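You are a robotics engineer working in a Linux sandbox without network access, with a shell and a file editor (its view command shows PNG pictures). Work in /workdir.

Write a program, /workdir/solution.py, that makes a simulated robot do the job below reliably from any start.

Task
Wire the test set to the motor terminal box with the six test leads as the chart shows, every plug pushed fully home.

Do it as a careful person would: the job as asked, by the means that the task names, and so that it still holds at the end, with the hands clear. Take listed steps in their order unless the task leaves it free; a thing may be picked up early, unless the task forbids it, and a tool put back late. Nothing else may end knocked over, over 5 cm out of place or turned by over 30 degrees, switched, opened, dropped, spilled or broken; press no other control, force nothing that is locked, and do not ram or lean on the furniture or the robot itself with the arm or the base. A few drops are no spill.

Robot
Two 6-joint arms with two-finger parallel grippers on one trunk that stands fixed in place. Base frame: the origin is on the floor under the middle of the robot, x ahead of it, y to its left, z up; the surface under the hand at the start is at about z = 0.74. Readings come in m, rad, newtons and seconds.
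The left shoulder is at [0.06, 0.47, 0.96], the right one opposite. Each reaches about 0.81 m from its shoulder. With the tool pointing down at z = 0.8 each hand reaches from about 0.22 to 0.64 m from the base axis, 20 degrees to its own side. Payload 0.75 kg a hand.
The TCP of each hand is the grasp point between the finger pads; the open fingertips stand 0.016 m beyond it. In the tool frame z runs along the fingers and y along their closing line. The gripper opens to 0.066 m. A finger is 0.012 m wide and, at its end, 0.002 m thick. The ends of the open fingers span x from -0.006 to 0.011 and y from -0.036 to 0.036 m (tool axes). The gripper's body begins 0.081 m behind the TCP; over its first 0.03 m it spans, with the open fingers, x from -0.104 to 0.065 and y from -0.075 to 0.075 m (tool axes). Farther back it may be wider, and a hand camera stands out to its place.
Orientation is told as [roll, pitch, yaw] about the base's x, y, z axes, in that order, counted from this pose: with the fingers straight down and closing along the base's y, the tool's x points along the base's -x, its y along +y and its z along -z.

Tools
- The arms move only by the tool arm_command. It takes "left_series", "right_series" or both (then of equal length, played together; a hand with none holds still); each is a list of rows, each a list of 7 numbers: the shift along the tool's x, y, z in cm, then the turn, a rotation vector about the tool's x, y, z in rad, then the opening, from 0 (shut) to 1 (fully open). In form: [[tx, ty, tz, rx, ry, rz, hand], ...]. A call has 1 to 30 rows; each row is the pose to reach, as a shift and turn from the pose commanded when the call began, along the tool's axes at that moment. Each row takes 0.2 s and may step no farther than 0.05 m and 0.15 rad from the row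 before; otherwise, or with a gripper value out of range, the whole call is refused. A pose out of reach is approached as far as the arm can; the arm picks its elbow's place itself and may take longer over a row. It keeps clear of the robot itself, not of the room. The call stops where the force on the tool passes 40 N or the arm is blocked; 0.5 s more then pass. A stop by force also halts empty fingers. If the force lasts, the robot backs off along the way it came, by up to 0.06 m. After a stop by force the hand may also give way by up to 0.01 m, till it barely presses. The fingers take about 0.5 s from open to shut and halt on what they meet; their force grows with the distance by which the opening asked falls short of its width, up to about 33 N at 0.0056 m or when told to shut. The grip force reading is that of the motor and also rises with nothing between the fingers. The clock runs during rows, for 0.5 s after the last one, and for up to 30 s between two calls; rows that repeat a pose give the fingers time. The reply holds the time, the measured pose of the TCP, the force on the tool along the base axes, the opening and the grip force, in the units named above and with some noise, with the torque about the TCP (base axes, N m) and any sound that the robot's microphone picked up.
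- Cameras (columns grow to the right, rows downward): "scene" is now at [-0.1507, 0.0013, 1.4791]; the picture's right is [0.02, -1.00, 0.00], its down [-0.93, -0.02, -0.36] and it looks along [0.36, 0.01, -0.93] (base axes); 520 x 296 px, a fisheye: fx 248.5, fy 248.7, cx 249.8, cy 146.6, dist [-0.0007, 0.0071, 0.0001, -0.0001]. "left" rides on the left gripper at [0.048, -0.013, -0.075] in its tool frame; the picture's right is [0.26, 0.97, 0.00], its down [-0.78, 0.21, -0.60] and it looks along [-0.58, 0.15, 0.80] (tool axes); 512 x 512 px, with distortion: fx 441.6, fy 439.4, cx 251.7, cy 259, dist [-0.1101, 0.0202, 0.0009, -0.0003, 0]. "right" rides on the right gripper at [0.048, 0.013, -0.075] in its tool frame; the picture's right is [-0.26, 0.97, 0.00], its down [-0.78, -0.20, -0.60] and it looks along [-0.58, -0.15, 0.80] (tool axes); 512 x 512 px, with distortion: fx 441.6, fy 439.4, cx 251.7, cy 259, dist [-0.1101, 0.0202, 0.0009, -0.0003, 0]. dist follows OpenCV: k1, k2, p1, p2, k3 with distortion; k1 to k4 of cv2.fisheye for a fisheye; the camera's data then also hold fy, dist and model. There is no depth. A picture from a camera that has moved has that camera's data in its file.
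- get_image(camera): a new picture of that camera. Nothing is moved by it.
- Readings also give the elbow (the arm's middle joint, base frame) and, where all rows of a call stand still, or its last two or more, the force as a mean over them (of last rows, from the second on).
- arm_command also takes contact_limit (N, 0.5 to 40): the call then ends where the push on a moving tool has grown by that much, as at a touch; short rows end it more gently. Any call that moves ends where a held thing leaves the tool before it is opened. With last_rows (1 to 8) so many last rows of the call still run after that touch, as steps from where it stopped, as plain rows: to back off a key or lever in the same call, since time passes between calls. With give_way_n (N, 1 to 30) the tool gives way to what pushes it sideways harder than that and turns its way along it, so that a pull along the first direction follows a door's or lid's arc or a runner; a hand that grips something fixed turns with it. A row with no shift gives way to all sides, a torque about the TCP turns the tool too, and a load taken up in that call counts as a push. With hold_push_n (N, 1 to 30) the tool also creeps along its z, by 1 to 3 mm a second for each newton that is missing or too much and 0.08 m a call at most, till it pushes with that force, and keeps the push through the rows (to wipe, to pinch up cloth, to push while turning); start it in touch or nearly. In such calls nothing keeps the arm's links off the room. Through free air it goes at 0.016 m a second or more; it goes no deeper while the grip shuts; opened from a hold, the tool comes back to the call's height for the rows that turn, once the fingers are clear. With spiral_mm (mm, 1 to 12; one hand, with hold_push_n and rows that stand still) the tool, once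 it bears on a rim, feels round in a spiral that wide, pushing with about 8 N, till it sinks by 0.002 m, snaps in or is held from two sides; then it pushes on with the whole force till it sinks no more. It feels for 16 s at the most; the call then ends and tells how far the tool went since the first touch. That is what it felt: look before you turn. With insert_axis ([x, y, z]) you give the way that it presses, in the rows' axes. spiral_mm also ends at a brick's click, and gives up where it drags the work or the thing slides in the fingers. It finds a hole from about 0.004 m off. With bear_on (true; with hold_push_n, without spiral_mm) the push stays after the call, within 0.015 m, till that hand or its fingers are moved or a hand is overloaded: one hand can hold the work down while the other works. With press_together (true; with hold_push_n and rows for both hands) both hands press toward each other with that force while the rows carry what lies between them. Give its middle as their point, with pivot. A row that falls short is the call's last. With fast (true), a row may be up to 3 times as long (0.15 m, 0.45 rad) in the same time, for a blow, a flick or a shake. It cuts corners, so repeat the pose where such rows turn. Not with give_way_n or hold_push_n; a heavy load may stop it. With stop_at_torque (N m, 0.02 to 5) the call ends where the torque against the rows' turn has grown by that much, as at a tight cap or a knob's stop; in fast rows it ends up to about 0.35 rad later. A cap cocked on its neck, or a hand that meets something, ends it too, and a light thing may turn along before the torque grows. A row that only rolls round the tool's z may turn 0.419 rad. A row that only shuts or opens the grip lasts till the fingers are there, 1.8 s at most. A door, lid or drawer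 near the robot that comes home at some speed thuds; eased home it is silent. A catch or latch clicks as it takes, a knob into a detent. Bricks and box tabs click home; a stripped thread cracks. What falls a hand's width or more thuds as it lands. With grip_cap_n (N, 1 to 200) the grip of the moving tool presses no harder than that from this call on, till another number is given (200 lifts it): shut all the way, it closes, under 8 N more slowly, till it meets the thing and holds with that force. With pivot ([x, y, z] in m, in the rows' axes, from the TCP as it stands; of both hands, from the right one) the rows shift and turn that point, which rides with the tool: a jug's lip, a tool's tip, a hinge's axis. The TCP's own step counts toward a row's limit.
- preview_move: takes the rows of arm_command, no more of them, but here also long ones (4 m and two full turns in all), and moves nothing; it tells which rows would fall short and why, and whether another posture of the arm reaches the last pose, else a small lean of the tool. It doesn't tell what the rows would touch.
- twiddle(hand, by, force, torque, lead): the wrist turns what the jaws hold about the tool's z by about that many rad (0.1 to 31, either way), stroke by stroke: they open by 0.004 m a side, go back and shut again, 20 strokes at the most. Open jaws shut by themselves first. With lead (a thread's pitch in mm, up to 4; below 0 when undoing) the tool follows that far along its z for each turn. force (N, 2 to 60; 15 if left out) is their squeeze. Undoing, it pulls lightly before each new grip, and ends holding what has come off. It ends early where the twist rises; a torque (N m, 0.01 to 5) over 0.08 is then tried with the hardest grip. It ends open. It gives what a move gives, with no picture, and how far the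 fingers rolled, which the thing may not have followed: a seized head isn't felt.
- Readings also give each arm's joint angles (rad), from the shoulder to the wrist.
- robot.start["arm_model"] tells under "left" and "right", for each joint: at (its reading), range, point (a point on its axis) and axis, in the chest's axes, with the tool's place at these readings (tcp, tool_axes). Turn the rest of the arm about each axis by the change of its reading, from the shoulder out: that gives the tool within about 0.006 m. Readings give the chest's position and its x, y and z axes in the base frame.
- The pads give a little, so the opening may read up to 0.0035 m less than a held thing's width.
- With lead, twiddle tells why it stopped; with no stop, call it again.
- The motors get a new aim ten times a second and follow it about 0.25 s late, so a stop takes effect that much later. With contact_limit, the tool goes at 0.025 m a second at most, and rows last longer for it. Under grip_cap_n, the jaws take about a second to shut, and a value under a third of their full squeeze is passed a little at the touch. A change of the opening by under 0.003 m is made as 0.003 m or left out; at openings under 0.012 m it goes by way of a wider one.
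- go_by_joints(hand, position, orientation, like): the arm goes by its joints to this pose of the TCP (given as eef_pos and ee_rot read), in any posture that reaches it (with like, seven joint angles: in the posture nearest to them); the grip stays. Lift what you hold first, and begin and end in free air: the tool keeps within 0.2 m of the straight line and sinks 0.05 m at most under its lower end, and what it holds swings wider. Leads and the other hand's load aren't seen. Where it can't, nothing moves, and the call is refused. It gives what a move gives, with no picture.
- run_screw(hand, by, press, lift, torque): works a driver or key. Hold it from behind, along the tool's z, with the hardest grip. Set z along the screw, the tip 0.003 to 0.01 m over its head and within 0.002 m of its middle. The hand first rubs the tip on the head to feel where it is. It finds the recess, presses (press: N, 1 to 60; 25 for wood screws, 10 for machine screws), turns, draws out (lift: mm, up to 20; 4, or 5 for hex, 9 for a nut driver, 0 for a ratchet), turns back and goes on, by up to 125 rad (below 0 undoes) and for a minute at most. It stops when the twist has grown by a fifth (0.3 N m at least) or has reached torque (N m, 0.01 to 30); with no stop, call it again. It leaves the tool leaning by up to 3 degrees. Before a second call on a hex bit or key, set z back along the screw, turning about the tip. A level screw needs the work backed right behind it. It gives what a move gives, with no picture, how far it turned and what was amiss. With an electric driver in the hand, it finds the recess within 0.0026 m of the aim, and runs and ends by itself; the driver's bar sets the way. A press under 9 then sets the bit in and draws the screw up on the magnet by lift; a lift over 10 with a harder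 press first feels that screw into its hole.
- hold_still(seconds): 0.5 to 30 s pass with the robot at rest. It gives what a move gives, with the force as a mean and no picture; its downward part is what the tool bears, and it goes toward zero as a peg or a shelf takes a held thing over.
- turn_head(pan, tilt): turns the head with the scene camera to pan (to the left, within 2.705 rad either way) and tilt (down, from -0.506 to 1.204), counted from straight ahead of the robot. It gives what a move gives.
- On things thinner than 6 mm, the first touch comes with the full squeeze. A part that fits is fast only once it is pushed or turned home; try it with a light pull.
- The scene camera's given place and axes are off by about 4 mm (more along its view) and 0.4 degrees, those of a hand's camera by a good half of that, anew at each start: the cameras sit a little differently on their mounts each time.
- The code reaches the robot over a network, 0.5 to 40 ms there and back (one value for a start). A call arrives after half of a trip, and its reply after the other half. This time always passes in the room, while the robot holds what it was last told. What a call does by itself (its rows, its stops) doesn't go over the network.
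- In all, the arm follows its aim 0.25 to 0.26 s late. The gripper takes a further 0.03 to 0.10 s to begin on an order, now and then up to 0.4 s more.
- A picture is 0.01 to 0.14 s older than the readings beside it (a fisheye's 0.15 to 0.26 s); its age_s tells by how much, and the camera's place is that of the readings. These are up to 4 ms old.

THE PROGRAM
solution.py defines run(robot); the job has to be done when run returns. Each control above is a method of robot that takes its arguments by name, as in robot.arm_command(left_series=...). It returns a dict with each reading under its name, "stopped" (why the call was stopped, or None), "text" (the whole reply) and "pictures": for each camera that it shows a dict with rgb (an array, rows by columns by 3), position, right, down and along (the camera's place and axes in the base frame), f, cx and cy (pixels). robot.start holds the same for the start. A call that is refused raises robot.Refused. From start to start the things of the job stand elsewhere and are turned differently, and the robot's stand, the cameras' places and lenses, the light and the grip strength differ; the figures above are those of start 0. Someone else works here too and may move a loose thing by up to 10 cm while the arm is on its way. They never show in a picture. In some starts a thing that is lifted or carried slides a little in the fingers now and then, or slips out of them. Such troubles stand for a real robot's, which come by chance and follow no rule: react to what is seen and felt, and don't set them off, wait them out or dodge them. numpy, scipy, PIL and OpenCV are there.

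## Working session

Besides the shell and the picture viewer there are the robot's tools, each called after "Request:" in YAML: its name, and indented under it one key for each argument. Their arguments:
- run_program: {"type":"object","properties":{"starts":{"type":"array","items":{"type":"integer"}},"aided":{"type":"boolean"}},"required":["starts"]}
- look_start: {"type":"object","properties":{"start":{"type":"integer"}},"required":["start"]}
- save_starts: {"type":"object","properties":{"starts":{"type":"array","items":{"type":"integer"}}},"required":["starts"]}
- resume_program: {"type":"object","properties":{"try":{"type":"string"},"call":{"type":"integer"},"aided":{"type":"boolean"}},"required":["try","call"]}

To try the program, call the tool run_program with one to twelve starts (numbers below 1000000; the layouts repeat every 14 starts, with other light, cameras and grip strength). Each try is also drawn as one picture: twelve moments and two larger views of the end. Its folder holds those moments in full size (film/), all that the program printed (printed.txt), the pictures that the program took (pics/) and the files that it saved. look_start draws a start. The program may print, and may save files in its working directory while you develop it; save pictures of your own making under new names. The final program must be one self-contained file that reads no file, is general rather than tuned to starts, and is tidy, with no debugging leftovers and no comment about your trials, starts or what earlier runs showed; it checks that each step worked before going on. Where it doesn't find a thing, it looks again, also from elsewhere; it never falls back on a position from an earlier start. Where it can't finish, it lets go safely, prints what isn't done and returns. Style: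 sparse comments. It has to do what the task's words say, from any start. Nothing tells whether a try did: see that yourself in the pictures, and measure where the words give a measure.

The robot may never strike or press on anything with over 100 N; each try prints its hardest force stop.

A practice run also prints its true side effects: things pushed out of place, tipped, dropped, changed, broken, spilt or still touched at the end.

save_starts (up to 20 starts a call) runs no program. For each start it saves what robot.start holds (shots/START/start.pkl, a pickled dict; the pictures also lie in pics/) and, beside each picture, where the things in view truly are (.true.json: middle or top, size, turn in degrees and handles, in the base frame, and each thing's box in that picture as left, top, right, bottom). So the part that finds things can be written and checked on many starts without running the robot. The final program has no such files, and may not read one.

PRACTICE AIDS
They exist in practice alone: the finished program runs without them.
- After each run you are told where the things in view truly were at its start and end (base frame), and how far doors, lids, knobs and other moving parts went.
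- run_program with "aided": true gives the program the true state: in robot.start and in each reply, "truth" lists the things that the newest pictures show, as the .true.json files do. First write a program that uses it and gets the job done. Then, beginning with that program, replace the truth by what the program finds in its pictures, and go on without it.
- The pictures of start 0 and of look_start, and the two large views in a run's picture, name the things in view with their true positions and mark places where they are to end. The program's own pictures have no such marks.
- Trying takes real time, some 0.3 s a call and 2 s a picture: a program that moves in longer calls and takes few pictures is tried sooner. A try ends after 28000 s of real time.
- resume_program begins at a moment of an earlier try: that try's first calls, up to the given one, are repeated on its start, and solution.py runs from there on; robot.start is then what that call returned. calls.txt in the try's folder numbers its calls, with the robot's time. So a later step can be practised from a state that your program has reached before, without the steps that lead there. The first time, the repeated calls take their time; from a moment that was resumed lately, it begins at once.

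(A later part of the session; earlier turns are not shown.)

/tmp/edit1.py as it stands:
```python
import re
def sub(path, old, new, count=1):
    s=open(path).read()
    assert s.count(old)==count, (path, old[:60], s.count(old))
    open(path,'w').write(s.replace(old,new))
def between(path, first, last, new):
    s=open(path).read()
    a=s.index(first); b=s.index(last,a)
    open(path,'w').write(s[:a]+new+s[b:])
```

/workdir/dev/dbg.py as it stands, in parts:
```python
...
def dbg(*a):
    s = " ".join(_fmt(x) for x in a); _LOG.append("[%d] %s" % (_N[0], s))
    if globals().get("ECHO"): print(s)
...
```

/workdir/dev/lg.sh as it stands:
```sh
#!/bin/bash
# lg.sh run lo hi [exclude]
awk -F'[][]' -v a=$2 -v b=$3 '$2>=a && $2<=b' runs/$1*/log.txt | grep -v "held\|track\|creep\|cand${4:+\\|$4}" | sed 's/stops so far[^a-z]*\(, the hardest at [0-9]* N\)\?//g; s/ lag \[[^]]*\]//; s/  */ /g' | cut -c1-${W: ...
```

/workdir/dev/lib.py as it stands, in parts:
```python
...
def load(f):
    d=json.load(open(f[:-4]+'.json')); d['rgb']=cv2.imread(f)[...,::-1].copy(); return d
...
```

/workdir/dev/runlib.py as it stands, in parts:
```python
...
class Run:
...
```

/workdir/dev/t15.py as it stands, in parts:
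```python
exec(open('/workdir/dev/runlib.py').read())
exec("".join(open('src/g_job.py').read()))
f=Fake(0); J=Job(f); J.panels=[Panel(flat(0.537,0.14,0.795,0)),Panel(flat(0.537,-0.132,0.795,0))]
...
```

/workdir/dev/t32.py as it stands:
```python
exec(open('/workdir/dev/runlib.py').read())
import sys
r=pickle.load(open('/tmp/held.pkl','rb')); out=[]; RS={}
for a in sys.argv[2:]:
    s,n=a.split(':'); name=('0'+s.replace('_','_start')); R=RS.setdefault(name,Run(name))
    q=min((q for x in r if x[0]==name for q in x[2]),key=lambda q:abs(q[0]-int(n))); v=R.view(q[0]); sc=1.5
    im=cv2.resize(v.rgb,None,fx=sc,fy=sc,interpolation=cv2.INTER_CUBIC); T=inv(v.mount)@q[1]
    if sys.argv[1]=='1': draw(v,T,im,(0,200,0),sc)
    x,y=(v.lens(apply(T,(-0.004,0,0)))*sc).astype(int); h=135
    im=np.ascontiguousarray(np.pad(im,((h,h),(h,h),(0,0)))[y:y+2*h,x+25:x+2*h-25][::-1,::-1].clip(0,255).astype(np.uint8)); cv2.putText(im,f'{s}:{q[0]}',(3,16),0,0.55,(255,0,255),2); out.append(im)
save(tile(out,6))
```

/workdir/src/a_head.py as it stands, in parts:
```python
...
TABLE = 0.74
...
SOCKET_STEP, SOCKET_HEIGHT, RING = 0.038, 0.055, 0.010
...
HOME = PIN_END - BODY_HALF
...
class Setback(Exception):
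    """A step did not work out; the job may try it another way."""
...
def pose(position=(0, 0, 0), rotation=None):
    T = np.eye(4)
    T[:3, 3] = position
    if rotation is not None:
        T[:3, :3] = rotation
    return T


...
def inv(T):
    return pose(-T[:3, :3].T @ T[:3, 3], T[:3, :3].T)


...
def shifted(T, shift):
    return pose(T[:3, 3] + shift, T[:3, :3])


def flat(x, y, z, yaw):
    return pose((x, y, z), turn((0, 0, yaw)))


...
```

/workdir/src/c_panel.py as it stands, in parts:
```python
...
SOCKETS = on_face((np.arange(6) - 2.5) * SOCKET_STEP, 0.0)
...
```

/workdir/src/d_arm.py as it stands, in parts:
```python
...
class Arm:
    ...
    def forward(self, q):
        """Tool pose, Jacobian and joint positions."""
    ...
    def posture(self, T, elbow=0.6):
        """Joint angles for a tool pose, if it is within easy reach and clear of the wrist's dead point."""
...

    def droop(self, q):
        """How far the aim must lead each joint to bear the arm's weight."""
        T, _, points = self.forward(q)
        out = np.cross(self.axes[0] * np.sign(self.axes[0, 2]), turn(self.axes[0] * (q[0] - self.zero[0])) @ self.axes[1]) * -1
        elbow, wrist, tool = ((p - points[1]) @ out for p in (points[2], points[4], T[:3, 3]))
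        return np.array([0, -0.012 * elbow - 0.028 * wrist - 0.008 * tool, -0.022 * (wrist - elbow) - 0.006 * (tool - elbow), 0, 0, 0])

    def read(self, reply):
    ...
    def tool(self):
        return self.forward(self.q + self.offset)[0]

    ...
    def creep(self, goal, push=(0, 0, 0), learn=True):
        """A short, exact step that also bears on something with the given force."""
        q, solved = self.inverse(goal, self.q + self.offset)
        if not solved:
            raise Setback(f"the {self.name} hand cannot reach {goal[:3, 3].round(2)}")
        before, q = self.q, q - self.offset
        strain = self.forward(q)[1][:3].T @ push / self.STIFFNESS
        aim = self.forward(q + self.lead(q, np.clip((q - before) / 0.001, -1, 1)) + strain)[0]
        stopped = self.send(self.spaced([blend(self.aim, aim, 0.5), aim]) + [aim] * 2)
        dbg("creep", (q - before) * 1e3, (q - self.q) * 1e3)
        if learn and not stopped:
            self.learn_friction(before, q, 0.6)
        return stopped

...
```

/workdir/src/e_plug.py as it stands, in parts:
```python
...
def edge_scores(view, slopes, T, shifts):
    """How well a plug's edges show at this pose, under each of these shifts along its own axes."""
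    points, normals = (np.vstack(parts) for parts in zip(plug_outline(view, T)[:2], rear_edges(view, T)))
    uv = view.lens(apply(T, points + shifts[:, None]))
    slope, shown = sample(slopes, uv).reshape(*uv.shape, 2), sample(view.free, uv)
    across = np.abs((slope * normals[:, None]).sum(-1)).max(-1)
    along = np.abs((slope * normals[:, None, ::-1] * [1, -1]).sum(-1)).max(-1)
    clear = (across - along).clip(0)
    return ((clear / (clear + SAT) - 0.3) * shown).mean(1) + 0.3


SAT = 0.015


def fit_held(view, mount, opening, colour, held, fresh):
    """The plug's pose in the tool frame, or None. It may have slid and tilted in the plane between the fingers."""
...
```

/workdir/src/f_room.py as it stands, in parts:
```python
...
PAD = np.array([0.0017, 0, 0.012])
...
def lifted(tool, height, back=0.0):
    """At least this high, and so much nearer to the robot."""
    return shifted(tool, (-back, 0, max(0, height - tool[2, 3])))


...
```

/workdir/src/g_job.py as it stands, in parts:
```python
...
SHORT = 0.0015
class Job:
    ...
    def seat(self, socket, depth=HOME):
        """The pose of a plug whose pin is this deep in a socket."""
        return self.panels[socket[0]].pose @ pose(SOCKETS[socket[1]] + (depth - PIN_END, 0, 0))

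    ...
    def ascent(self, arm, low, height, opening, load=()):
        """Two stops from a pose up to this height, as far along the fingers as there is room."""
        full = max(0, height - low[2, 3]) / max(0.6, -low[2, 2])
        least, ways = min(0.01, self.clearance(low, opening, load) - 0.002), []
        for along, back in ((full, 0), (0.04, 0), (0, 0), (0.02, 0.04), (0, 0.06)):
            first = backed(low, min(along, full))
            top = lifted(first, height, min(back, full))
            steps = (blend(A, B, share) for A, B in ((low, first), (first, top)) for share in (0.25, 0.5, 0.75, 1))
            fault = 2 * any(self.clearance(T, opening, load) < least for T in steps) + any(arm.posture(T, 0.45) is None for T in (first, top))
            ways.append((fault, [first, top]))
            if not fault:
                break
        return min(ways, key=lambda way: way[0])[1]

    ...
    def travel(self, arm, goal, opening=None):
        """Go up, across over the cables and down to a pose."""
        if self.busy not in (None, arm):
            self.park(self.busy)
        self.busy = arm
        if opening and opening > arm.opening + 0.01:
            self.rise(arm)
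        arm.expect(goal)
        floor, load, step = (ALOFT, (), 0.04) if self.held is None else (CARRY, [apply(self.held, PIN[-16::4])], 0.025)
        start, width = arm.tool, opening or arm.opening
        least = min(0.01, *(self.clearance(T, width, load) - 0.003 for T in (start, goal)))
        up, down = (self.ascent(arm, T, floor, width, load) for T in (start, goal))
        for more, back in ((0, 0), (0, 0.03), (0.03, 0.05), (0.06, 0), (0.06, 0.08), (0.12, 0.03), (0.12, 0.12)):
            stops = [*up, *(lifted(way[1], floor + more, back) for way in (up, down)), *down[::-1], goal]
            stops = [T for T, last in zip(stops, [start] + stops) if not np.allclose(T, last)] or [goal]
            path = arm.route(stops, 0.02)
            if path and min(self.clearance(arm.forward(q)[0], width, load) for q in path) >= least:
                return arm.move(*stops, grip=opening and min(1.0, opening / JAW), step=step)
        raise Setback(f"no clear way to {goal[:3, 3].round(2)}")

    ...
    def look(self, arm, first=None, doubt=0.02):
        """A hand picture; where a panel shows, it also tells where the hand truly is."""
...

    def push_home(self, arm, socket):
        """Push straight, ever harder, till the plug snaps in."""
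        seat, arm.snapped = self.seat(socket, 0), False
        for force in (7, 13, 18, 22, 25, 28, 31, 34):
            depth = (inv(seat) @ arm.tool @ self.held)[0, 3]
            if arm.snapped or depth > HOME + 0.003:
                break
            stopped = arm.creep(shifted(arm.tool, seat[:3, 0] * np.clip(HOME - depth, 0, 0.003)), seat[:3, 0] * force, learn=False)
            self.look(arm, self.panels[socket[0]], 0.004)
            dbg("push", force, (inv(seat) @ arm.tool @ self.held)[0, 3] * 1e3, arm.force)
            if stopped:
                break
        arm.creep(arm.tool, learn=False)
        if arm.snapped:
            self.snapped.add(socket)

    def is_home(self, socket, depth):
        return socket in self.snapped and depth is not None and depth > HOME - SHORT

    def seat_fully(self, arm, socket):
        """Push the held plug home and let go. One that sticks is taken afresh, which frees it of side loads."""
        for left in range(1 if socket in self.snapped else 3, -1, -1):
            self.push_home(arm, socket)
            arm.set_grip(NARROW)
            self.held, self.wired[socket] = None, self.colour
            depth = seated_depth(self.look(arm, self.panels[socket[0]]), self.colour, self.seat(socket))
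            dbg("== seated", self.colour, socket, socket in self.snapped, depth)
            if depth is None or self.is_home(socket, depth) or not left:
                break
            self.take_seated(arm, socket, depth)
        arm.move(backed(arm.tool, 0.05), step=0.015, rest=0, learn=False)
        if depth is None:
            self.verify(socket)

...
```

```bash
cd /workdir && cat > dev/t35.py <<'EOF'
import glob,re,numpy as np
pre=[];post=[]
for f in sorted(glob.glob('runs/014_start*/log.txt')):
    heard=False; depths=[]; seen=set(); at=None
    for l in open(f):
        if 'heard: snap' in l: heard=True; at=len(depths)
        m=re.search(r'\] push (\d+) (\S+)',l)
        if m: depths.append((int(m[1]),float(m[2])))
        m=re.search(r'\[(\d+)\] == seated (\w+) (\(.*\)) (\w+) (\S+)',l)
        if m:
            if m[4]=='True' and not heard and m[3] not in seen: print('unlogged snap',f,m[1],depths)
            if m[4]=='False': print(f[5:-8],m[1],m[2],m[3],m[5],depths[-3:])
            if heard and at<len(depths):
                post.append(depths[at][1]); pre.append(depths[at-1][1] if at else 0)
            if m[4]=='True': seen.add(m[3])
            heard=False; depths=[]
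print(np.percentile(pre,[50,75,90,95,100]),np.percentile(post,[0,5,10,25,50,75,100]))
EOF
python dev/t35.py; cat /tmp/bash_jobs.1000/3ffa53fafcf7/stdout
```

```text
014_start10 412 yellow (0, 1) 0.01586 [(28, 12.83), (31, 13.01), (34, 15.22)]
014_start12 90 black (0, 5) 0.01379 [(13, 10.28), (18, 11.82), (22, 12.95)]
014_start12 102 black (0, 5) 0.0153 [(13, 14.63), (18, 15.17), (22, 15.47)]
014_start12 114 black (0, 5) 0.01557 [(13, 15.33), (18, 15.38), (22, 15.44)]
014_start12 126 black (0, 5) 0.01572 [(13, 15.42), (18, 15.48), (22, 15.51)]
014_start12 357 white (0, 4) None [(25, 10.16), (28, 10.73), (31, 33.97)]
014_start12 413 white (0, 4) None [(25, 8.243), (28, 8.255), (31, 8.005)]
014_start12 488 white (0, 4) 0.003699 [(22, 12.1), (25, 11.98), (28, 12.42)]
014_start12 735 blue (0, 2) 0.01382 [(28, 16.46), (31, 16.48), (34, 16.54)]
014_start13 516 green (1, 2) 0.01266 [(18, 11.1), (22, 12.13), (25, 12.48)]
014_start13 644 white (0, 4) 0.01744 [(28, 16.73), (31, 16.76), (34, 16.87)]
014_start13 664 white (0, 4) 0.01707 [(28, 17.38), (31, 17.32), (34, 17.35)]
014_start13 684 white (0, 4) 0.01719 [(28, 17.68), (31, 17.61), (34, 17.67)]
014_start13 704 white (0, 4) 0.01701 [(28, 17.54), (31, 17.57), (34, 17.55)]
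014_start13 951 white (0, 4) 0.01693 [(28, 16.84), (31, 16.84), (34, 16.96)]
014_start13 971 white (0, 4) 0.01709 [(28, 16.61), (31, 16.73), (34, 17.1)]
014_start13 991 white (0, 4) 0.01705 [(28, 17.17), (31, 17.15), (34, 17.24)]
014_start13 1011 white (0, 4) 0.01693 [(28, 17.39), (31, 17.37), (34, 17.52)]
014_start13 1075 white (0, 4) 0.01692 [(28, 16.66), (31, 16.71), (34, 16.75)]
014_start13 1095 white (0, 4) 0.0173 [(28, 16.82), (31, 16.84), (34, 16.95)]
014_start13 1115 white (0, 4) 0.01719 [(28, 17.66), (31, 17.66), (34, 17.62)]
014_start13 1135 white (0, 4) 0.01715 [(28, 17.15), (31, 17.13), (34, 17.16)]
014_start13 1199 white (0, 4) 0.01722 [(28, 17.23), (31, 17.29), (34, 17.37)]
014_start13 1219 white (0, 4) 0.01726 [(28, 17.25), (31, 17.28), (34, 17.36)]
014_start13 1239 white (0, 4) 0.01674 [(28, 17.28), (31, 17.39), (34, 17.39)]
014_start13 1259 white (0, 4) 0.01679 [(28, 17.11), (31, 17.11), (34, 17.16)]
014_start13 1323 white (0, 4) 0.01678 [(28, 16.98), (31, 16.98), (34, 17.05)]
014_start13 1343 white (0, 4) 0.01681 [(28, 16.97), (31, 16.91), (34, 16.94)]
014_start13 1363 white (0, 4) 0.01748 [(28, 16.99), (31, 16.99), (34, 16.98)]
014_start13 1383 white (0, 4) 0.01712 [(28, 17.43), (31, 17.45), (34, 17.48)]
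014_start28 518 white (0, 4) 0.01322 [(25, 9.286), (28, 9.519), (31, 9.669)]
014_start31 352 white (0, 4) None [(18, 5.03), (22, 5.151), (25, 5.89)]
014_start31 797 blue (1, 3) 0.01602 [(28, 12.6), (31, 14.39), (34, 15.12)]
014_start33 136 red (0, 0) 0.01429 [(28, 12.42), (31, 12.75), (34, 13.49)]
014_start33 156 red (0, 0) 0.015 [(28, 14.72), (31, 14.87), (34, 15.12)]
014_start33 431 white (0, 4) 0.01519 [(22, 11.7), (25, 13.7), (28, 13.95)]
014_start33 445 white (0, 4) 0.01454 [(18, 15.39), (22, 15.4), (25, 15.47)]
014_start33 459 white (0, 4) 0.01495 [(18, 14.37), (22, 14.36), (25, 14.46)]
014_start33 473 white (0, 4) 0.01547 [(18, 15.22), (22, 15.25), (25, 15.36)]
014_start33 831 green (1, 2) 0.01346 [(28, 13.21), (31, 13.32), (34, 13.3)]
014_start33 851 green (1, 2) 0.01351 [(28, 13.86), (31, 13.91), (34, 14.0)]
014_start33 871 green (1, 2) 0.01349 [(28, 14.2), (31, 14.35), (34, 14.53)]
014_start33 891 green (1, 2) 0.01355 [(28, 14.6), (31, 17.15), (34, 20.16)]
014_start7 763 green (0, 3) 0.01397 [(13, 11.16), (18, 12.29), (22, 12.91)]
014_start7 775 green (0, 3) 0.01543 [(13, 14.53), (18, 14.61), (22, 16.27)]
014_start7 787 green (0, 3) 0.01547 [(13, 15.73), (18, 15.77), (22, 15.86)]
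014_start7 799 green (0, 3) 0.01566 [(13, 15.78), (18, 15.8), (22, 15.82)]
014_start9 591 white (0, 4) 0.01312 [(18, 11.61), (22, 12.69), (25, 13.19)]
014_start9 603 white (0, 4) 0.01349 [(13, 13.2), (18, 13.22), (22, 13.65)]
014_start9 615 white (0, 4) 0.01354 [(13, 13.48), (18, 13.58), (22, 13.63)]
014_start9 627 white (0, 4) 0.01294 [(13, 13.52), (18, 13.71), (22, 13.57)]
[13.07  14.46  15.608 15.952 17.26 ] [14.79  15.551 15.724 16.145 16.68  17.035 20.11 ]
```

```bash
cd /workdir && dev/lg.sh 014_start33 812 892 'refit\|held\|creep' | cut -c1-130 | awk '/mv/{m=$0;next}{print substr(m,1,110), "|", $0}' | sed 's/\[[0-9]*\] mv//' | cut -c1-190 | head -48; grep -n "green (1, 2)" runs/014_start33/log.txt | tail -4
```

```text
 | [812] tip [4.6 0.1 0.2] [-9.3 -5.6 1.7] True
 right [ 508.3 -169.4 807.6] q [0.7, 0.63, 1.62, -0.61, 0.58, 1.26] F [-11.1 -3.8 -0.6] op 0.0119  | [814] push 7 5.366 [-11.1 -3.8 -0.6]
 right [ 511.5 -169.5 807.6] q [0.69, 0.63, 1.61, -0.61, 0.58, 1.25] F [-13.2 -3. -2.5] op 0.0119  | [816] push 13 8.554 [-13.2 -3. -2.5]
 right [ 514.2 -169.7 807.8] q [0.69, 0.64, 1.61, -0.6, 0.57, 1.22] F [-16.2 -1.9 -3.4] op 0.0119  | [818] push 18 11.05 [-16.2 -1.9 -3.4]
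 right [ 515.1 -169.3 807.2] q [0.69, 0.64, 1.6, -0.59, 0.57, 1.21] F [-24.7 -5. -2.9] op 0.0119  | [820] push 22 11.92 [-24.7 -5. -2.9]
 right [ 516. -170. 807.9] q [0.69, 0.64, 1.59, -0.58, 0.58, 1.2] F [-30.3 -6. -1.2] op 0.0119  | [822] push 25 12.79 [-30.3 -6. -1.2]
 right [ 516.3 -169.6 808. ] q [0.68, 0.64, 1.58, -0.57, 0.59, 1.18] F [-33.2 -6.9 -1.2] op 0.0119  | [824] push 28 13.21 [-33.2 -6.9 -1.2]
 right [ 516.7 -169.3 807.8] q [0.68, 0.65, 1.57, -0.55, 0.6, 1.16] F [-35.1 -6.5 -2.5] op 0.0119  | [826] push 31 13.32 [-35.1 -6.5 -2.5]
 right [ 516.9 -169.4 808.1] q [0.68, 0.65, 1.57, -0.54, 0.6, 1.15] F [-38.4 -7.1 -3.3] op 0.0119  | [828] push 34 13.3 [-38.4 -7.1 -3.3]
 right [ 515.8 -170.4 808.4] q [0.68, 0.65, 1.57, -0.55, 0.61, 1.15] F [-1.9 -1.9 -1.4] op 0.0238  | [831] seat [ -3.5 -0.2 -0. -15.3 15.6 2.2] [1. 0. 1.] [1. 0. 1.]
 right [ 515.8 -170.4 808.4] q [0.68, 0.65, 1.57, -0.55, 0.61, 1.15] F [-1.9 -1.9 -1.4] op 0.0238  | [831] == seated green (1, 2) False 0.01346
 right [ 516.8 -169.5 808.7] q [0.68, 0.65, 1.56, -0.53, 0.62, 1.14] F [-15.4 -6.2 1.7] op 0.0119  | [834] push 7 13.49 [-15.4 -6.2 1.7]
 right [ 517. -169.2 809. ] q [0.68, 0.65, 1.55, -0.52, 0.64, 1.12] F [-23.6 -7.6 2.1] op 0.0119  | [836] push 13 13.51 [-23.6 -7.6 2.1]
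 right [ 516.4 -169.3 808.9] q [0.68, 0.66, 1.54, -0.5, 0.65, 1.11] F [-28.6 -8.5 2.3] op 0.0119  | [838] push 18 13.67 [-28.6 -8.5 2.3]
 right [ 516.4 -169.4 808.9] q [0.68, 0.66, 1.54, -0.5, 0.65, 1.1] F [-29.2 -6.5 -0.3] op 0.0119  | [840] push 22 13.7 [-29.2 -6.5 -0.3]
 right [ 516.7 -169.4 808.9] q [0.68, 0.66, 1.53, -0.49, 0.66, 1.08] F [-31.4 -7.3 -1.3] op 0.0119  | [842] push 25 13.76 [-31.4 -7.3 -1.3]
 right [ 516.9 -169.3 809.1] q [0.68, 0.66, 1.53, -0.47, 0.66, 1.07] F [-32.3 -6.2 -2.1] op 0.0119  | [844] push 28 13.86 [-32.3 -6.2 -2.1]
 right [ 517. -169. 809.] q [0.68, 0.66, 1.52, -0.46, 0.67, 1.06] F [-35.7 -7.3 -2.5] op 0.0119  | [846] push 31 13.91 [-35.7 -7.3 -2.5]
 right [ 517.4 -169.4 809.2] q [0.68, 0.66, 1.52, -0.45, 0.67, 1.05] F [-37.5 -7.2 -4.4] op 0.0119  | [848] push 34 14 [-37.5 -7.2 -4.4]
 right [ 516.5 -170. 809.2] q [0.68, 0.66, 1.52, -0.45, 0.68, 1.05] F [-2.8 -1.7 -1.4] op 0.0238  | [851] seat [ -3.5 -0.3 0. -19.3 11.8 6.9] [1. 0. 1.] [1. 0. 1.]
 right [ 516.5 -170. 809.2] q [0.68, 0.66, 1.52, -0.45, 0.68, 1.05] F [-2.8 -1.7 -1.4] op 0.0238  | [851] == seated green (1, 2) False 0.01351
 right [ 517.1 -169.5 809.1] q [0.68, 0.67, 1.51, -0.44, 0.69, 1.04] F [-14.7 -6.3 0.8] op 0.0119  | [854] push 7 13.86 [-14.7 -6.3 0.8]
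 right [ 517.3 -169.3 809.3] q [0.68, 0.67, 1.5, -0.44, 0.7, 1.03] F [-18.8 -4.8 0.1] op 0.0119  | [856] push 13 13.89 [-18.8 -4.8 0.1]
 right [ 517.3 -169.6 809.3] q [0.67, 0.67, 1.49, -0.42, 0.71, 1.02] F [-24.1 -6.3 0.1] op 0.0119  | [858] push 18 13.94 [-24.1 -6.3 0.1]
 right [ 517.7 -169.3 809.4] q [0.67, 0.67, 1.49, -0.42, 0.72, 1.01] F [-30. -7.2 -0.1] op 0.0119  | [860] push 22 13.99 [-30. -7.2 -0.1]
 right [ 517.7 -168.9 809.5] q [0.67, 0.68, 1.48, -0.41, 0.72, 0.99] F [-32.3 -7.9 0.6] op 0.0119  | [862] push 25 14.11 [-32.3 -7.9 0.6]
 right [ 518. -169. 809.6] q [0.67, 0.68, 1.47, -0.39, 0.73, 0.97] F [-35.8 -8.2 -0.2] op 0.0119  | [864] push 28 14.2 [-35.8 -8.2 -0.2]
 right [ 518.4 -169. 809.7] q [0.67, 0.68, 1.46, -0.38, 0.74, 0.96] F [-37.7 -8.4 0.1] op 0.0119  | [866] push 31 14.35 [-37.7 -8.4 0.1]
 right [ 518.2 -169. 809.8] q [0.67, 0.68, 1.46, -0.37, 0.74, 0.95] F [-38.8 -7.5 -1.3] op 0.0119  | [868] push 34 14.53 [-38.8 -7.5 -1.3]
 right [ 518.3 -168.6 811.1] q [0.67, 0.68, 1.45, -0.37, 0.75, 0.94] F [-5.4 -3.9 -1. ] op 0.0238  | [871] seat [ -3.5 -0.3 0. -33.8 7.9 9.8] [1. 0. 1.] [1. 0. 1.]
 right [ 518.3 -168.6 811.1] q [0.67, 0.68, 1.45, -0.37, 0.75, 0.94] F [-5.4 -3.9 -1. ] op 0.0238  | [871] == seated green (1, 2) False 0.01349
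 right [ 519.1 -168.9 811.5] q [0.67, 0.69, 1.44, -0.36, 0.77, 0.93] F [-15.7 -6.3 0.8] op 0.0119  | [874] push 7 13.87 [-15.7 -6.3 0.8]
 right [ 519.1 -168.9 811.7] q [0.66, 0.69, 1.44, -0.34, 0.77, 0.92] F [-18.8 -5.7 -0.4] op 0.0119  | [876] push 13 13.86 [-18.8 -5.7 -0.4]
 right [ 519.2 -168.9 811.4] q [0.66, 0.69, 1.44, -0.34, 0.77, 0.92] F [-18.9 -3. -2.2] op 0.0119  | [878] push 18 13.85 [-18.9 -3. -2.2]
 right [ 519.6 -169. 811.4] q [0.66, 0.69, 1.43, -0.34, 0.77, 0.91] F [-27.1 -5.8 -1.8] op 0.0119  | [880] push 22 13.93 [-27.1 -5.8 -1.8]
 right [ 519.9 -169. 811.9] q [0.66, 0.69, 1.42, -0.33, 0.78, 0.9] F [-30.4 -6.5 -0.1] op 0.0119  | [882] push 25 14.03 [-30.4 -6.5 -0.1]
 right [ 520.1 -169.3 811.8] q [0.65, 0.69, 1.42, -0.31, 0.78, 0.88] F [-34.7 -7.3 -0.7] op 0.0119  | [884] push 28 14.6 [-34.7 -7.3 -0.7]
 right [ 522.6 -168.8 812.4] q [0.65, 0.7, 1.41, -0.31, 0.79, 0.88] F [-29.1 -1.8 -1.9] op 0.0116  | [886] push 31 17.15 [-29.1 -1.8 -1.9]
 right [ 525.2 -169.1 813.4] q [0.65, 0.7, 1.41, -0.32, 0.78, 0.89] F [-26.8 -0. -4.4] op 0.0116  | [888] push 34 20.16 [-26.8 -0. -4.4]
 right [ 525. -169.3 813.4] q [0.65, 0.7, 1.41, -0.32, 0.78, 0.89] F [-3. -2.6 -1.6] op 0.0238  | [891] seat [ -3.5 -0.4 -0.1 -53.9 7.7 11.4] [1. 0. 0.9] [1. 0. 1.]
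 right [ 525. -169.3 813.4] q [0.65, 0.7, 1.41, -0.32, 0.78, 0.89] F [-3. -2.6 -1.6] op 0.0238  | [891] == seated green (1, 2) False 0.01355
2119:[1027] == check green (1, 2) [13.4 13.4 13.3]
2153:[1047] == seated green (1, 2) True 0.01705
2272:[1117] == check green (1, 2) [17.1]
2343:[1157] == check green (1, 2) [17.1]
```

```bash
cd /workdir && cat > dev/t36.py <<'EOF'
exec(open('/workdir/dev/runlib.py').read())
import re,sys
def pushes(name):
    R=Run(name); log=open(R.dir+'/log.txt').read()
    x=np.array(re.search(r'panels \[[^\]]*\] \[([^\]]*)\]',log).group(1).split(),float).reshape(2,3); P=[flat(a,b,TABLE+SOCKET_HEIGHT,c) for a,b,c in x]
    mv={e['n']:e for e in R.ev if e['kind']=='move'}; cur=[]; out=[]
    for l in log.split('\n'):
        m=re.search(r'\[(\d+)\] push (\d+) (\S+)',l)
        if m: cur.append((int(m[1]),int(m[2]),float(m[3])))
        m=re.search(r'\[(\d+)\] == seated (\w+) \((\d), (\d)\) (\w+) (\S+)',l)
        if m and cur:
            S=P[int(m[3])]@pose(SOCKETS[int(m[4])]); rec=[]
            n0=max(n for n in R.vev if n<cur[0][0]-1)
            for n,f,d in [(n0,0,0)]+cur:
                e=R.vev[n]; T=inv(S)@e.get('final',e['pose'])@inv(e['mount']); k=max(j for j in mv if j<n)
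                rec.append((f,d,T,mv[k]['force'],mv[k]['stopped'],mv[k]['arm']))
            out.append((name,int(m[1]),m[2],(int(m[3]),int(m[4])),m[5]=='True',m[6],rec)); cur=[]
    return out
if __name__=='__main__':
    name=sys.argv[1]; lo,hi=map(int,sys.argv[2:4])
    for x in pushes(name):
        if lo<=x[1]<=hi:
            print(*x[1:6],x[6][0][5])
            for f,d,T,F,st,_ in x[6]:
                y=T[:3,1]; print('   ',f,d,'pos',(T[:3,3]*1e3).round(1),'yaw',round(np.degrees(-y[0]),1),'roll',round(np.degrees(y[2]),1),'lean',round(np.degrees(np.arcsin(T[0,2])),1),F,'STOP' if st else '')
EOF
python dev/t36.py 014_start33 825 855; python dev/t36.py 014_start33 1040 1050;  python dev/t36.py 014_start9 585 605; grep -n "white (0, 4)" runs/014_start9/log.txt | tail -4
```

```text
831 green (1, 2) False 0.01346 right
    0 0 pos [-30.4   0.1  12.6] yaw -0.3 roll -0.3 lean 31.5 [-9.27 -5.56  1.69] 
    7 5.366 pos [-29.6  -0.   12.8] yaw -0.2 roll -0.4 lean 31.3 [-11.12  -3.83  -0.6 ] 
    13 8.554 pos [-26.4  -0.1  12.8] yaw -0.1 roll -0.4 lean 31.4 [-13.21  -3.04  -2.45] 
    18 11.05 pos [-23.9  -0.4  13. ] yaw 0.4 roll -0.4 lean 31.4 [-16.24  -1.91  -3.42] 
    22 11.92 pos [-23.   -0.4  13.1] yaw 0.5 roll -0.5 lean 31.3 [-24.74  -5.    -2.85] 
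    25 12.79 pos [-22.1  -0.3  13.2] yaw 0.6 roll -0.7 lean 31.1 [-30.28  -5.96  -1.23] 
    28 13.21 pos [-21.6  -0.2  13.4] yaw 0.8 roll -0.9 lean 30.7 [-33.16  -6.88  -1.25] 
    31 13.32 pos [-21.4  -0.2  13.5] yaw 0.9 roll -0.9 lean 30.3 [-35.08  -6.52  -2.48] 
    34 13.3 pos [-21.4  -0.2  13.6] yaw 1.0 roll -0.9 lean 30.2 [-38.36  -7.1   -3.27] 
851 green (1, 2) False 0.01351 right
    0 0 pos [-21.5  -0.8  13.6] yaw 0.9 roll -1.4 lean 29.9 [-1.87 -1.86 -1.43] 
    7 13.49 pos [-21.7  -0.4  13.9] yaw 0.6 roll -1.3 lean 29.4 [-15.42  -6.17   1.69] 
    13 13.51 pos [-21.6  -0.1  14. ] yaw 0.6 roll -1.7 lean 29.1 [-23.61  -7.57   2.09] 
    18 13.67 pos [-21.4   0.1  14.2] yaw 0.6 roll -2.0 lean 28.7 [-28.57  -8.54   2.32] 
    22 13.7 pos [-21.3   0.2  14.2] yaw 0.7 roll -2.1 lean 28.6 [-29.2   -6.53  -0.34] 
    25 13.76 pos [-21.1   0.2  14.3] yaw 0.9 roll -2.3 lean 28.2 [-31.35  -7.27  -1.32] 
    28 13.86 pos [-21.    0.2  14.3] yaw 1.0 roll -2.3 lean 27.9 [-32.33  -6.16  -2.12] 
    31 13.91 pos [-20.9   0.1  14.4] yaw 1.1 roll -2.3 lean 27.6 [-35.69  -7.29  -2.48] 
    34 14.0 pos [-20.7   0.1  14.4] yaw 1.0 roll -2.3 lean 27.3 [-37.46  -7.23  -4.42] 
1047 green (1, 2) True 0.01705 right
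    0 0 pos [-25.7  -1.6  12.4] yaw -0.1 roll -0.1 lean 29.7 [-6.09 -4.83  2.2 ] 
    7 13.08 pos [-25.8   0.   12.8] yaw 0.3 roll -0.1 lean 29.8 [-16.45  -7.09   4.69] 
    13 13.13 pos [-25.7  -0.1  12.8] yaw 0.4 roll -0.1 lean 29.6 [-21.89  -6.79   4.68] 
    18 13.16 pos [-25.6  -0.1  13. ] yaw 0.5 roll -0.3 lean 29.3 [-27.88  -9.17   2.63] 
    22 15.67 pos [-23.   -0.2  13.3] yaw 0.6 roll -0.3 lean 28.9 [-25.92  -5.89   0.23] 
    25 16.55 pos [-22.1  -0.3  13.3] yaw 1.0 roll -0.3 lean 28.8 [-27.44  -5.06  -0.66] 
591 white (0, 4) False 0.01312 left
    0 0 pos [-32.3   3.6  12.1] yaw 0.3 roll -15.7 lean 29.7 [-10.84  10.47   2.96] 
    7 6.594 pos [-30.4   3.3  12.3] yaw 0.6 roll -15.5 lean 29.4 [-15.42  10.33   2.84] 
    13 10.71 pos [-26.3   3.9  13. ] yaw 0.7 roll -15.6 lean 29.5 [-20.23  10.72   2.4 ] 
    18 11.61 pos [-25.3   3.4  12.8] yaw 0.8 roll -15.1 lean 29.0 [-27.31  12.74   2.8 ] 
    22 12.69 pos [-24.1   3.   12.6] yaw 0.9 roll -14.7 lean 28.5 [-30.58  12.59   2.06] 
    25 13.19 pos [-23.6   3.2  12.3] yaw 0.5 roll -14.4 lean 28.3 [ 5.3 -7.6  2.6] STOP
603 white (0, 4) False 0.01349 left
    0 0 pos [-23.4   4.1  11.7] yaw 0.8 roll -14.4 lean 28.2 [ 1.98 -2.92 -0.59] 
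    7 13.29 pos [-23.5   3.2  12. ] yaw 0.7 roll -14.5 lean 27.6 [-18.87  12.79   4.16] 
    13 13.2 pos [-23.5   3.   12.4] yaw 0.8 roll -14.3 lean 27.1 [-24.44  12.77   3.11] 
    18 13.22 pos [-23.4   3.1  12.5] yaw 0.9 roll -14.1 lean 26.7 [-27.5   12.19   2.4 ] 
    22 13.65 pos [-22.9   3.   12.3] yaw 0.7 roll -13.8 lean 26.5 [-31.75  14.23   2.52] STOP
1420:[627] == seated white (0, 4) False 0.01294
2269:[930] == check white (0, 4) [12.2 16.4 12.5]
2378:[950] == seated white (0, 4) True 0.01677
2438:[982] == check white (0, 4) [15.8 19.1 15.8]
```

```bash
cd /workdir && cat /tmp/bash_jobs.1000/3ffa53fafcf7/stdout /tmp/bash_jobs.1000/3ffa53fafcf7/stderr; cat /tmp/bash_jobs.1000/3ffa53fafcf7/rc
```

```text
cat: /tmp/bash_jobs.1000/3ffa53fafcf7/rc: No such file or directory
```

```bash
cd /workdir && cat > /tmp/e.py <<'EOF'
exec(open('/tmp/edit1.py').read())
sub('src/d_arm.py','''    def droop(self, q):''','''    def drawn_in(self, tool):
        """This pose, moved towards the shoulder as far as it takes to be within easy reach."""
        way = (self.points[1] - tool[:3, 3]) * (1, 1, 0)
        poses = (shifted(tool, way / np.linalg.norm(way) * distance) for distance in np.arange(0, 0.11, 0.02))
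        return next((T for T in poses if self.posture(T, 0.5) is not None), tool)

    def droop(self, q):''')
sub('src/d_arm.py','''        strain = self.forward(q)[1][:3].T @ push / self.STIFFNESS''','''        strain = self.forward(q)[1].T @ np.r_[push, np.cross(goal[:3, :3] @ PAD, push)] / self.STIFFNESS''')
sub('src/d_arm.py','''also bears on something with the given force."""''','''also bears on something with the given force at the pads."""''')
sub('src/g_job.py','''            top = lifted(first, height, min(back, full))
''','''            top = arm.drawn_in(lifted(first, height, min(back, full))) if full else low
''')
sub('src/g_job.py','''any(arm.posture(T, 0.45) is None for T in (first, top))''','''any(arm.posture(T, 0.45) is None for T in (first, top) if not np.allclose(T, low))''')
sub('src/g_job.py','''*(lifted(way[1], floor + more, back) for way in (up, down))''','''*(arm.drawn_in(lifted(way[1], floor + more, back)) for way in (up, down))''')
between('src/g_job.py','    def push_home','    def is_home','''    def push_home(self, arm, socket):
        """Push straight, ever harder, till the plug snaps in. The hand keeps its bearing, so that the pin does not jam."""
        seat, axes, arm.snapped = self.seat(socket, 0), arm.tool[:3, :3], False
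        for force in (7, 13, 18, 22, 25, 28, 31, 34):
            plug = arm.tool @ self.held
            depth = (inv(seat) @ plug)[0, 3]
            if depth < 0.001:
                raise Setback(f"the {self.colour} plug came out of its socket")
            if arm.snapped or depth > HOME + 0.003:
                break
            goal = pose(plug[:3, 3] + seat[:3, 0] * np.clip(HOME - depth, 0, 0.003) - axes @ self.held[:3, 3], axes)
            arm.creep(goal, seat[:3, 0] * force, learn=False)
            self.look(arm, self.panels[socket[0]], 0.004)
            dbg("push", force, (inv(seat) @ arm.tool @ self.held)[0, 3] * 1e3, arm.force)
        arm.creep(arm.tool, learn=False)
        if arm.snapped:
            self.snapped.add(socket)

''')
sub('src/g_job.py','''        for left in range(1 if socket in self.snapped else 3, -1, -1):
''','''        depths = []
        for left in range(1 if socket in self.snapped else 3, -1, -1):
''')
sub('src/g_job.py','''            dbg("== seated", self.colour, socket, socket in self.snapped, depth)
''','''            depths.append(depth or 0)
            if sum(seen > HOME - SHORT / 3 for seen in depths) > 1:
                self.snapped.add(socket)
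            dbg("== seated", self.colour, socket, socket in self.snapped, depth)
''')
sub('src/g_job.py','''One that sticks is taken afresh, which frees it of side loads."""''','''Without a snap it is taken afresh, unless twice seen to be right in."""''')
sub('src/e_plug.py','''SAT = 0.015


''','')
sub('src/e_plug.py','clear + SAT','clear + 0.015')
EOF
python /tmp/e.py; grep -n "def creep" -A14 src/d_arm.py
```

```text
184:    def creep(self, goal, push=(0, 0, 0), learn=True):
185-        """A short, exact step that also bears on something with the given force at the pads."""
186-        q, solved = self.inverse(goal, self.q + self.offset)
187-        if not solved:
188-            raise Setback(f"the {self.name} hand cannot reach {goal[:3, 3].round(2)}")
189-        before, q = self.q, q - self.offset
190-        strain = self.forward(q)[1].T @ np.r_[push, np.cross(goal[:3, :3] @ PAD, push)] / self.STIFFNESS
191-        aim = self.forward(q + self.lead(q, np.clip((q - before) / 0.001, -1, 1)) + strain)[0]
192-        stopped = self.send(self.spaced([blend(self.aim, aim, 0.5), aim]) + [aim] * 2)
193-        dbg("creep", (q - before) * 1e3, (q - self.q) * 1e3)
194-        if learn and not stopped:
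195-            self.learn_friction(before, q, 0.6)
196-        return stopped
197-
198-    def spaced(self, aims):
```

```bash
cat /tmp/bash_jobs.1000/3ffa53fafcf7/stdout /tmp/bash_jobs.1000/3ffa53fafcf7/stderr
```

```text
new n 216 spread [0.1 0.2 1.  6.4] | in hole n 183 mean [0.11 0.2 ] abs [0.3 0.7 5.7] |y| [0.1 0.1 0.2 0.4]
old n 216 spread [ 0.2  0.4  1.9 19. ] | in hole n 183 mean [0.11 0.19] abs [0.3 0.6 1.4] |y| [0.1 0.3 2.5 3.7]
none 3 time 0.67
12_start0 yel 427 427 -- sp 0.0 d 7.3 none 1 [-195.4   12.6  -26.2]
12_start0 yel 457 457 -- sp 0.0 d 6.6 none 1 [-190.3   20.2  -23.4]
12_start1 whi 364 390 -- sp 0.2 d 10.2 none 0 [1.8 0.  0.7]
12_start1 yel 623 649 -- sp 0.6 d 3.9 none 0 [ 6.1 -0.2  0.5]
12_start1 yel 774 792 -- sp 2.7 d 3.2 none 0 [ 6.2 -0.1  0.2]
12_start2 whi 468 484 ok sp 0.1 d 8.1 none 0 [4.1 0.2 0.4]
12_start3 bla 199 215 -- sp 0.8 d 3.9 none 0 [3.6 0.3 0.3]
12_start3 whi 298 298 -- sp 0.0 d 5.2 none 0 [-47.4  -2.8  -4.8]
12_start4 whi 551 551 -- sp 0.0 d 4.7 none 0 [-77.2  14.4  -0.3]
12_start5 whi 59 59 -- sp 0.0 d 6.7 none 0 [-54.1   9.8  -3.7]
12_start5 whi 638 654 -- sp 0.1 d 5.0 none 0 [0.3 0.7 1.7]
12_start5 yel 772 772 -- sp 0.0 d 3.1 none 0 [-74.9   5.    2.5]
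12_start5 gre 1038 1054 ok sp 6.4 d 5.5 none 0 [ 4.9  2.3 -5.2]
14_start10 bla 141 157 ok sp 3.3 d 3.5 none 0 [4.3 0.1 0. ]
14_start10 whi 450 450 -- sp 0.0 d 5.5 none 0 [-74.2 -18.   -5.5]
14_start10 whi 470 486 ok sp 3.1 d 9.6 none 0 [2.5 0.1 0.8]
14_start12 bla 61 79 -- sp 3.9 d 4.2 none 0 [ 4.5 -0.   0.1]
14_start12 whi 182 182 -- sp 0.0 d 8.9 none 0 [-95.3 -19.9 -11.8]
14_start12 whi 326 340 -- sp 0.2 d 12.1 none 0 [-5.7 -2.   4.2]
14_start12 whi 380 396 -- sp 0.1 d 9.7 none 0 [-1.1 -2.   4.2]
14_start12 whi 439 439 -- sp 0.0 d 9.4 none 0 [-36.1  13.7  -9.1]
14_start12 whi 457 473 -- sp 0.1 d 11.6 none 0 [ 0.8 -0.7  0.6]
14_start12 blu 700 716 -- sp 0.1 d 3.4 none 0 [ 1.5 -1.1  0.5]
14_start13 whi 361 361 -- sp 0.0 d 8.6 none 0 [-74.1 -14.7  -4.2]
14_start13 whi 587 587 -- sp 0.0 d 9.0 none 0 [-95.   41.5  -3.6]
14_start13 whi 609 625 -- sp 0.2 d 7.3 none 0 [3.8 0.  0.8]
14_start28 whi 483 501 -- sp 0.1 d 7.8 none 0 [3.9 0.2 0.5]
14_start29 whi 347 347 -- sp 0.0 d 5.5 none 0 [-161.4  -15.6   -6.7]
14_start29 whi 367 383 ok sp 0.1 d 8.0 none 0 [3.9 0.  0.6]
14_start29 yel 481 505 ok sp 2.8 d 2.6 none 0 [ 4.9 -0.2  0.9]
14_start31 whi 291 291 -- sp 0.0 d 11.8 none 0 [-52.6  -2.5  -4. ]
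14_start31 whi 311 337 -- sp 0.5 d 14.2 none 0 [-0.6  0.4 -7. ]
14_start31 whi 379 405 -- sp 0.3 d 6.2 none 0 [ 0.3 -4.3 -4.1]
14_start31 whi 500 516 ok sp 4.7 d 4.7 none 0 [5.4 0.2 0.5]
14_start33 whi 60 60 -- sp 0.0 d 5.6 none 0 [-55.2   8.1  -6.1]
14_start33 bla 317 333 ok sp 0.2 d 4.0 none 0 [ 5.2 -0.9 -3.7]
14_start33 whi 370 370 -- sp 0.0 d 8.3 none 0 [-45.  -17.1  -8.9]
14_start6 bla 76 92 ok sp 4.5 d 4.3 none 0 [4.6 0.1 0.1]
14_start6 whi 277 277 -- sp 0.0 d 9.4 none 0 [-65.4  -3.   -6.6]
14_start9 yel 402 402 -- sp 0.0 d 11.0 none 1 [-112.4  -25.3    0.4]

real	11m36.806s
user	19m41.974s
sys	1m17.339s
```

```bash
cd /workdir && python - <<'EOF'
import pickle,numpy as np
r=pickle.load(open('/tmp/held.pkl','rb'))
for x in r:
    if (x[0],x[2][0][0]) in (('012_start5',1038),('014_start33',317),('014_start6',76),('014_start12',61)):
        print(x[0],x[1])
        for q in x[2]: print('  ',q[0],(q[1][:3,3]*1e3).round(1),(q[2][:3,3]*1e3).round(1),q[6][9:130])
EOF
python dev/t32.py 1 12_5:1038 12_5:1054 14_33:317 14_33:333 14_6:76 14_6:92 14_12:61 14_12:79 14_31:500 14_31:516 12_0:427 14_9:402
```

```text
012_start5 green
   1038 [ 2.9  0.1 10.9] [ 1.8 -0.1 13.6] [  -1.6    0.1    0.5 -386.6   14.9    1.7] [1. 1. 1.] [0.7 1.  1. ] [0.66 0.5  0.52]
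   1040 [ 2.9  0.  10.9] [ 1.9 -0.1 13.6] [-0.0176  0.0038 -0.0126 -0.0712  0.827  -0.7563] [1.  0.7 1. ] [0.7 1.  1. ] [0.54 0.53 0.49 0.54]
   1042 [ 2.9  0.1 10.9] [ 2.  -0.2 13.6] [-0.0153  0.0036 -0.0057 -0.0436  0.3374 -0.7273] [1. 1. 1.] [0.7 1.  1. ] [0.53 0.5  0.48 0.53]
   1044 [ 2.9  0.  10.9] [ 2.1 -0.2 13.5] [-0.0181  0.0002 -0.0168 -0.0784  0.6521 -0.7002] [1. 1. 1.] [0.7 1.  1. ] [0.52 0.51 0.46 0.56]
   1046 [ 3.1 -0.1 14.3] [ 2.2 -0.3 13.5] [ 1.6  1.  -2.9 27.9 87.1 37.8] [0.6 0.5 1. ] [0.7 1.  1. ] [0.49 0.51 0.53 0.53]
   1048 [ 3.1 -0.1 14.3] [ 2.2 -0.3 13.4] [-0.0056 -0.0004 -0.0028  0.0885 -0.2099 -0.0439] [0.6 0.5 1. ] [0.7 1.  1. ] [0.47 0.51 0.48 0.56]
   1050 [ 3.1 -0.1 14.3] [ 2.3 -0.3 13.4] [-0.0021 -0.0012  0.0024  0.1145 -0.1094 -0.0289] [0.6 0.2 1. ] [0.7 1.  1. ] [0.52 0.5  0.49 0.55]
   1052 [ 3.1 -0.1 14.3] [ 2.3 -0.3 13.3] [-0.0058 -0.0006 -0.0067  0.059   0.0168  0.0437] [0.6 0.5 1. ] [0.7 1.  1. ] [0.46 0.51 0.4  0.57]
   1054 [ 3.1 -0.1 14.3] [ 2.3 -0.3 13.3] [-0.0029  0.0005  0.0008  0.0747 -0.1151 -0.0334] [0.5 0.2 1. ] [0.7 1.  1. ] [0.52 0.48 0.43 0.56]
014_start12 black
   61 [ 4.  -0.2 13.2] [ 3.8  0.1 11.3] [ -1.4  -0.2  -2.1  22.5  76.  -24.2] [0.9 0.7 1. ] [0.7 1.  1. ] [0.6  0.58 0.6 ]
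   63 [ 3.7  0.  11.8] [ 3.8  0.1 11.3] [ -0.5   0.3   1.3  -8.3 -73.7  18.5] [1. 1. 1.] [0.7 1.  1. ] [0.69 0.69 0.65 0.67]
   65 [ 3.7  0.  11.8] [ 3.8  0.1 11.3] [ 0.0029 -0.0021  0.01   -0.0582 -0.41    0.0039] [1.  0.9 1. ] [0.7 1.  1. ] [0.65 0.62 0.56 0.71]
   67 [ 3.7  0.  11.8] [ 3.8  0.  11.4] [ 0.0007 -0.0027  0.0051 -0.0593  0.0419  0.2051] [1. 1. 1.] [0.7 1.  1. ] [0.69 0.6  0.65 0.73]
   69 [ 3.7  0.  11.8] [ 3.8  0.  11.4] [ 0.0021 -0.0025  0.0033 -0.0411  0.0361  0.1427] [0.9 1.  1. ] [0.7 1.  1. ] [0.65 0.61 0.58 0.71]
   71 [ 3.6  0.  11.8] [ 3.8  0.  11.4] [ 0.0051 -0.0025  0.0018 -0.0418  0.5875  0.1614] [0.9 1.  1. ] [0.7 1.  1. ] [0.67 0.54 0.6  0.69]
   73 [ 3.6  0.  11.8] [ 3.8  0.1 11.4] [ 0.0043  0.0003 -0.0006 -0.0516 -0.0191  0.1469] [0.9 1.  1. ] [0.7 1.  1. ] [0.65 0.55 0.61 0.69]
   75 [ 3.6  0.  11.8] [ 3.8  0.1 11.4] [ 0.0018 -0.0013 -0.0022 -0.0475  0.1761  0.1694] [0.8 1.  1. ] [0.7 1.  1. ] [0.65 0.54 0.62 0.68]
   77 [ 3.6  0.  11.8] [ 3.8  0.1 11.4] [-0.0022 -0.0013 -0.0042 -0.0421  0.0365  0.2124] [0.9 1.  1. ] [0.7 1.  1. ] [0.63 0.6  0.63 0.69]
   79 [ 3.7 -0.  11.8] [ 3.8  0.1 11.5] [-0.0074 -0.0015 -0.0163 -0.0408  0.5758  0.2136] [0.9 1.  1. ] [0.7 1.  1. ] [0.64 0.61 0.49 0.69]
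014_start33 black
   317 [ 6.2 -0.4 12.1] [ 5.6 -0.1 11.4] [ -3.9  -0.4  -2.3 -23.5  88.6 -14.6] [0.8 0.5 1. ] [0.8 1.  1. ] [0.62 0.65 0.57]
   319 [ 6.2 -0.4 12.1] [ 5.6 -0.2 11.4] [ 0.     -0.0049  0.0155 -0.0933 -0.3662 -0.0115] [0.8 0.8 1. ] [0.8 1.  1. ] [0.63 0.64 0.61 0.68]
   321 [ 6.2 -0.4 12.1] [ 5.6 -0.2 11.4] [ 0.0017 -0.0034  0.0174 -0.0903 -0.5258 -0.0267] [0.8 0.8 1. ] [0.8 1.  1. ] [0.65 0.64 0.66 0.68]
   323 [ 6.2 -0.4 12.1] [ 5.6 -0.2 11.4] [-0.0014 -0.0045  0.0158 -0.085  -0.4524 -0.0255] [0.8 0.8 1. ] [0.8 1.  1. ] [0.64 0.64 0.64 0.68]
   325 [ 6.2 -0.4 12.1] [ 5.6 -0.2 11.4] [-0.0002 -0.004   0.0121 -0.0973 -0.3768 -0.1092] [0.8 0.8 1. ] [0.8 1.  1. ] [0.64 0.65 0.65 0.69]
   327 [ 6.2 -0.4 12. ] [ 5.6 -0.2 11.4] [ 0.0031 -0.0021  0.0114 -0.0843 -0.3919 -0.17  ] [0.8 0.8 1. ] [0.8 1.  1. ] [0.64 0.65 0.66 0.69]
   329 [ 6.2 -0.4 12. ] [ 5.6 -0.2 11.4] [ 0.0102 -0.0025  0.0182 -0.0845 -0.151  -0.1486] [0.8 0.8 1. ] [0.8 1.  1. ] [0.65 0.65 0.61 0.67]
   331 [ 6.2 -0.4 12. ] [ 5.6 -0.2 11.4] [ 0.0053 -0.0036  0.0156 -0.0869 -0.2537 -0.2013] [0.8 0.8 1. ] [0.8 1.  1. ] [0.62 0.64 0.61 0.68]
   333 [ 6.2 -0.4 12. ] [ 5.6 -0.2 11.5] [ 0.0007 -0.0027  0.0049 -0.0786 -0.0861 -0.095 ] [0.8 0.8 1. ] [0.8 1.  1. ] [0.66 0.65 0.55 0.69]
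014_start6 black
   76 [ 2.8  0.4 15.2] [ 3.3  0.  12. ] [ 0.7  0.4 -3.3  1.2 68.9  4.2] [0.6 0.7 1. ] [0.7 1.  1. ] [0.48 0.55 0.55]
   78 [ 3.4 -0.  11.9] [ 3.3  0.  12. ] [ -2.3  -0.4   2.5   9.8 -38.6  -3.8] [0.7 1.  1. ] [0.7 1.  1. ] [0.61 0.57 0.61 0.57]
   80 [ 3.4 -0.  11.9] [ 3.3  0.  12. ] [ 0.0009 -0.     -0.0009  0.0374 -0.2335  0.093 ] [0.7 1.  1. ] [0.7 1.  1. ] [0.61 0.57 0.56 0.64]
   82 [ 3.4 -0.  11.9] [ 3.3  0.  12. ] [ 0.0053 -0.0009  0.0018  0.0322 -0.3635  0.184 ] [0.7 1.  1. ] [0.7 1.  1. ] [0.58 0.55 0.53 0.62]
   84 [ 3.4 -0.  11.9] [ 3.3  0.  12. ] [ 0.0082 -0.0005  0.0066  0.037  -0.3101  0.1297] [0.6 1.  1. ] [0.7 1.  1. ] [0.6  0.57 0.53 0.62]
   86 [ 3.3 -0.  11.9] [ 3.2  0.  12. ] [ 0.0154  0.0003  0.015   0.0351 -0.0545  0.1119] [0.7 1.  1. ] [0.7 1.  1. ] [0.6  0.55 0.58 0.62]
   88 [ 3.3 -0.  11.9] [ 3.2  0.  12. ] [0.0116 0.0006 0.0124 0.0311 0.0099 0.0986] [0.6 1.  1. ] [0.7 1.  1. ] [0.52 0.57 0.59 0.62]
   90 [ 3.3 -0.  11.9] [ 3.2  0.  12. ] [ 0.0051 -0.0015  0.0025  0.0208 -0.4437  0.1055] [0.6 1.  1. ] [0.7 1.  1. ] [0.58 0.55 0.59 0.62]
   92 [ 3.3 -0.  11.9] [ 3.2  0.  12. ] [-0.0033 -0.0001 -0.0062  0.0639 -0.066  -0.1392] [0.6 1.  0.9] [0.7 1.  1. ] [0.58 0.6  0.56 0.63]
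```

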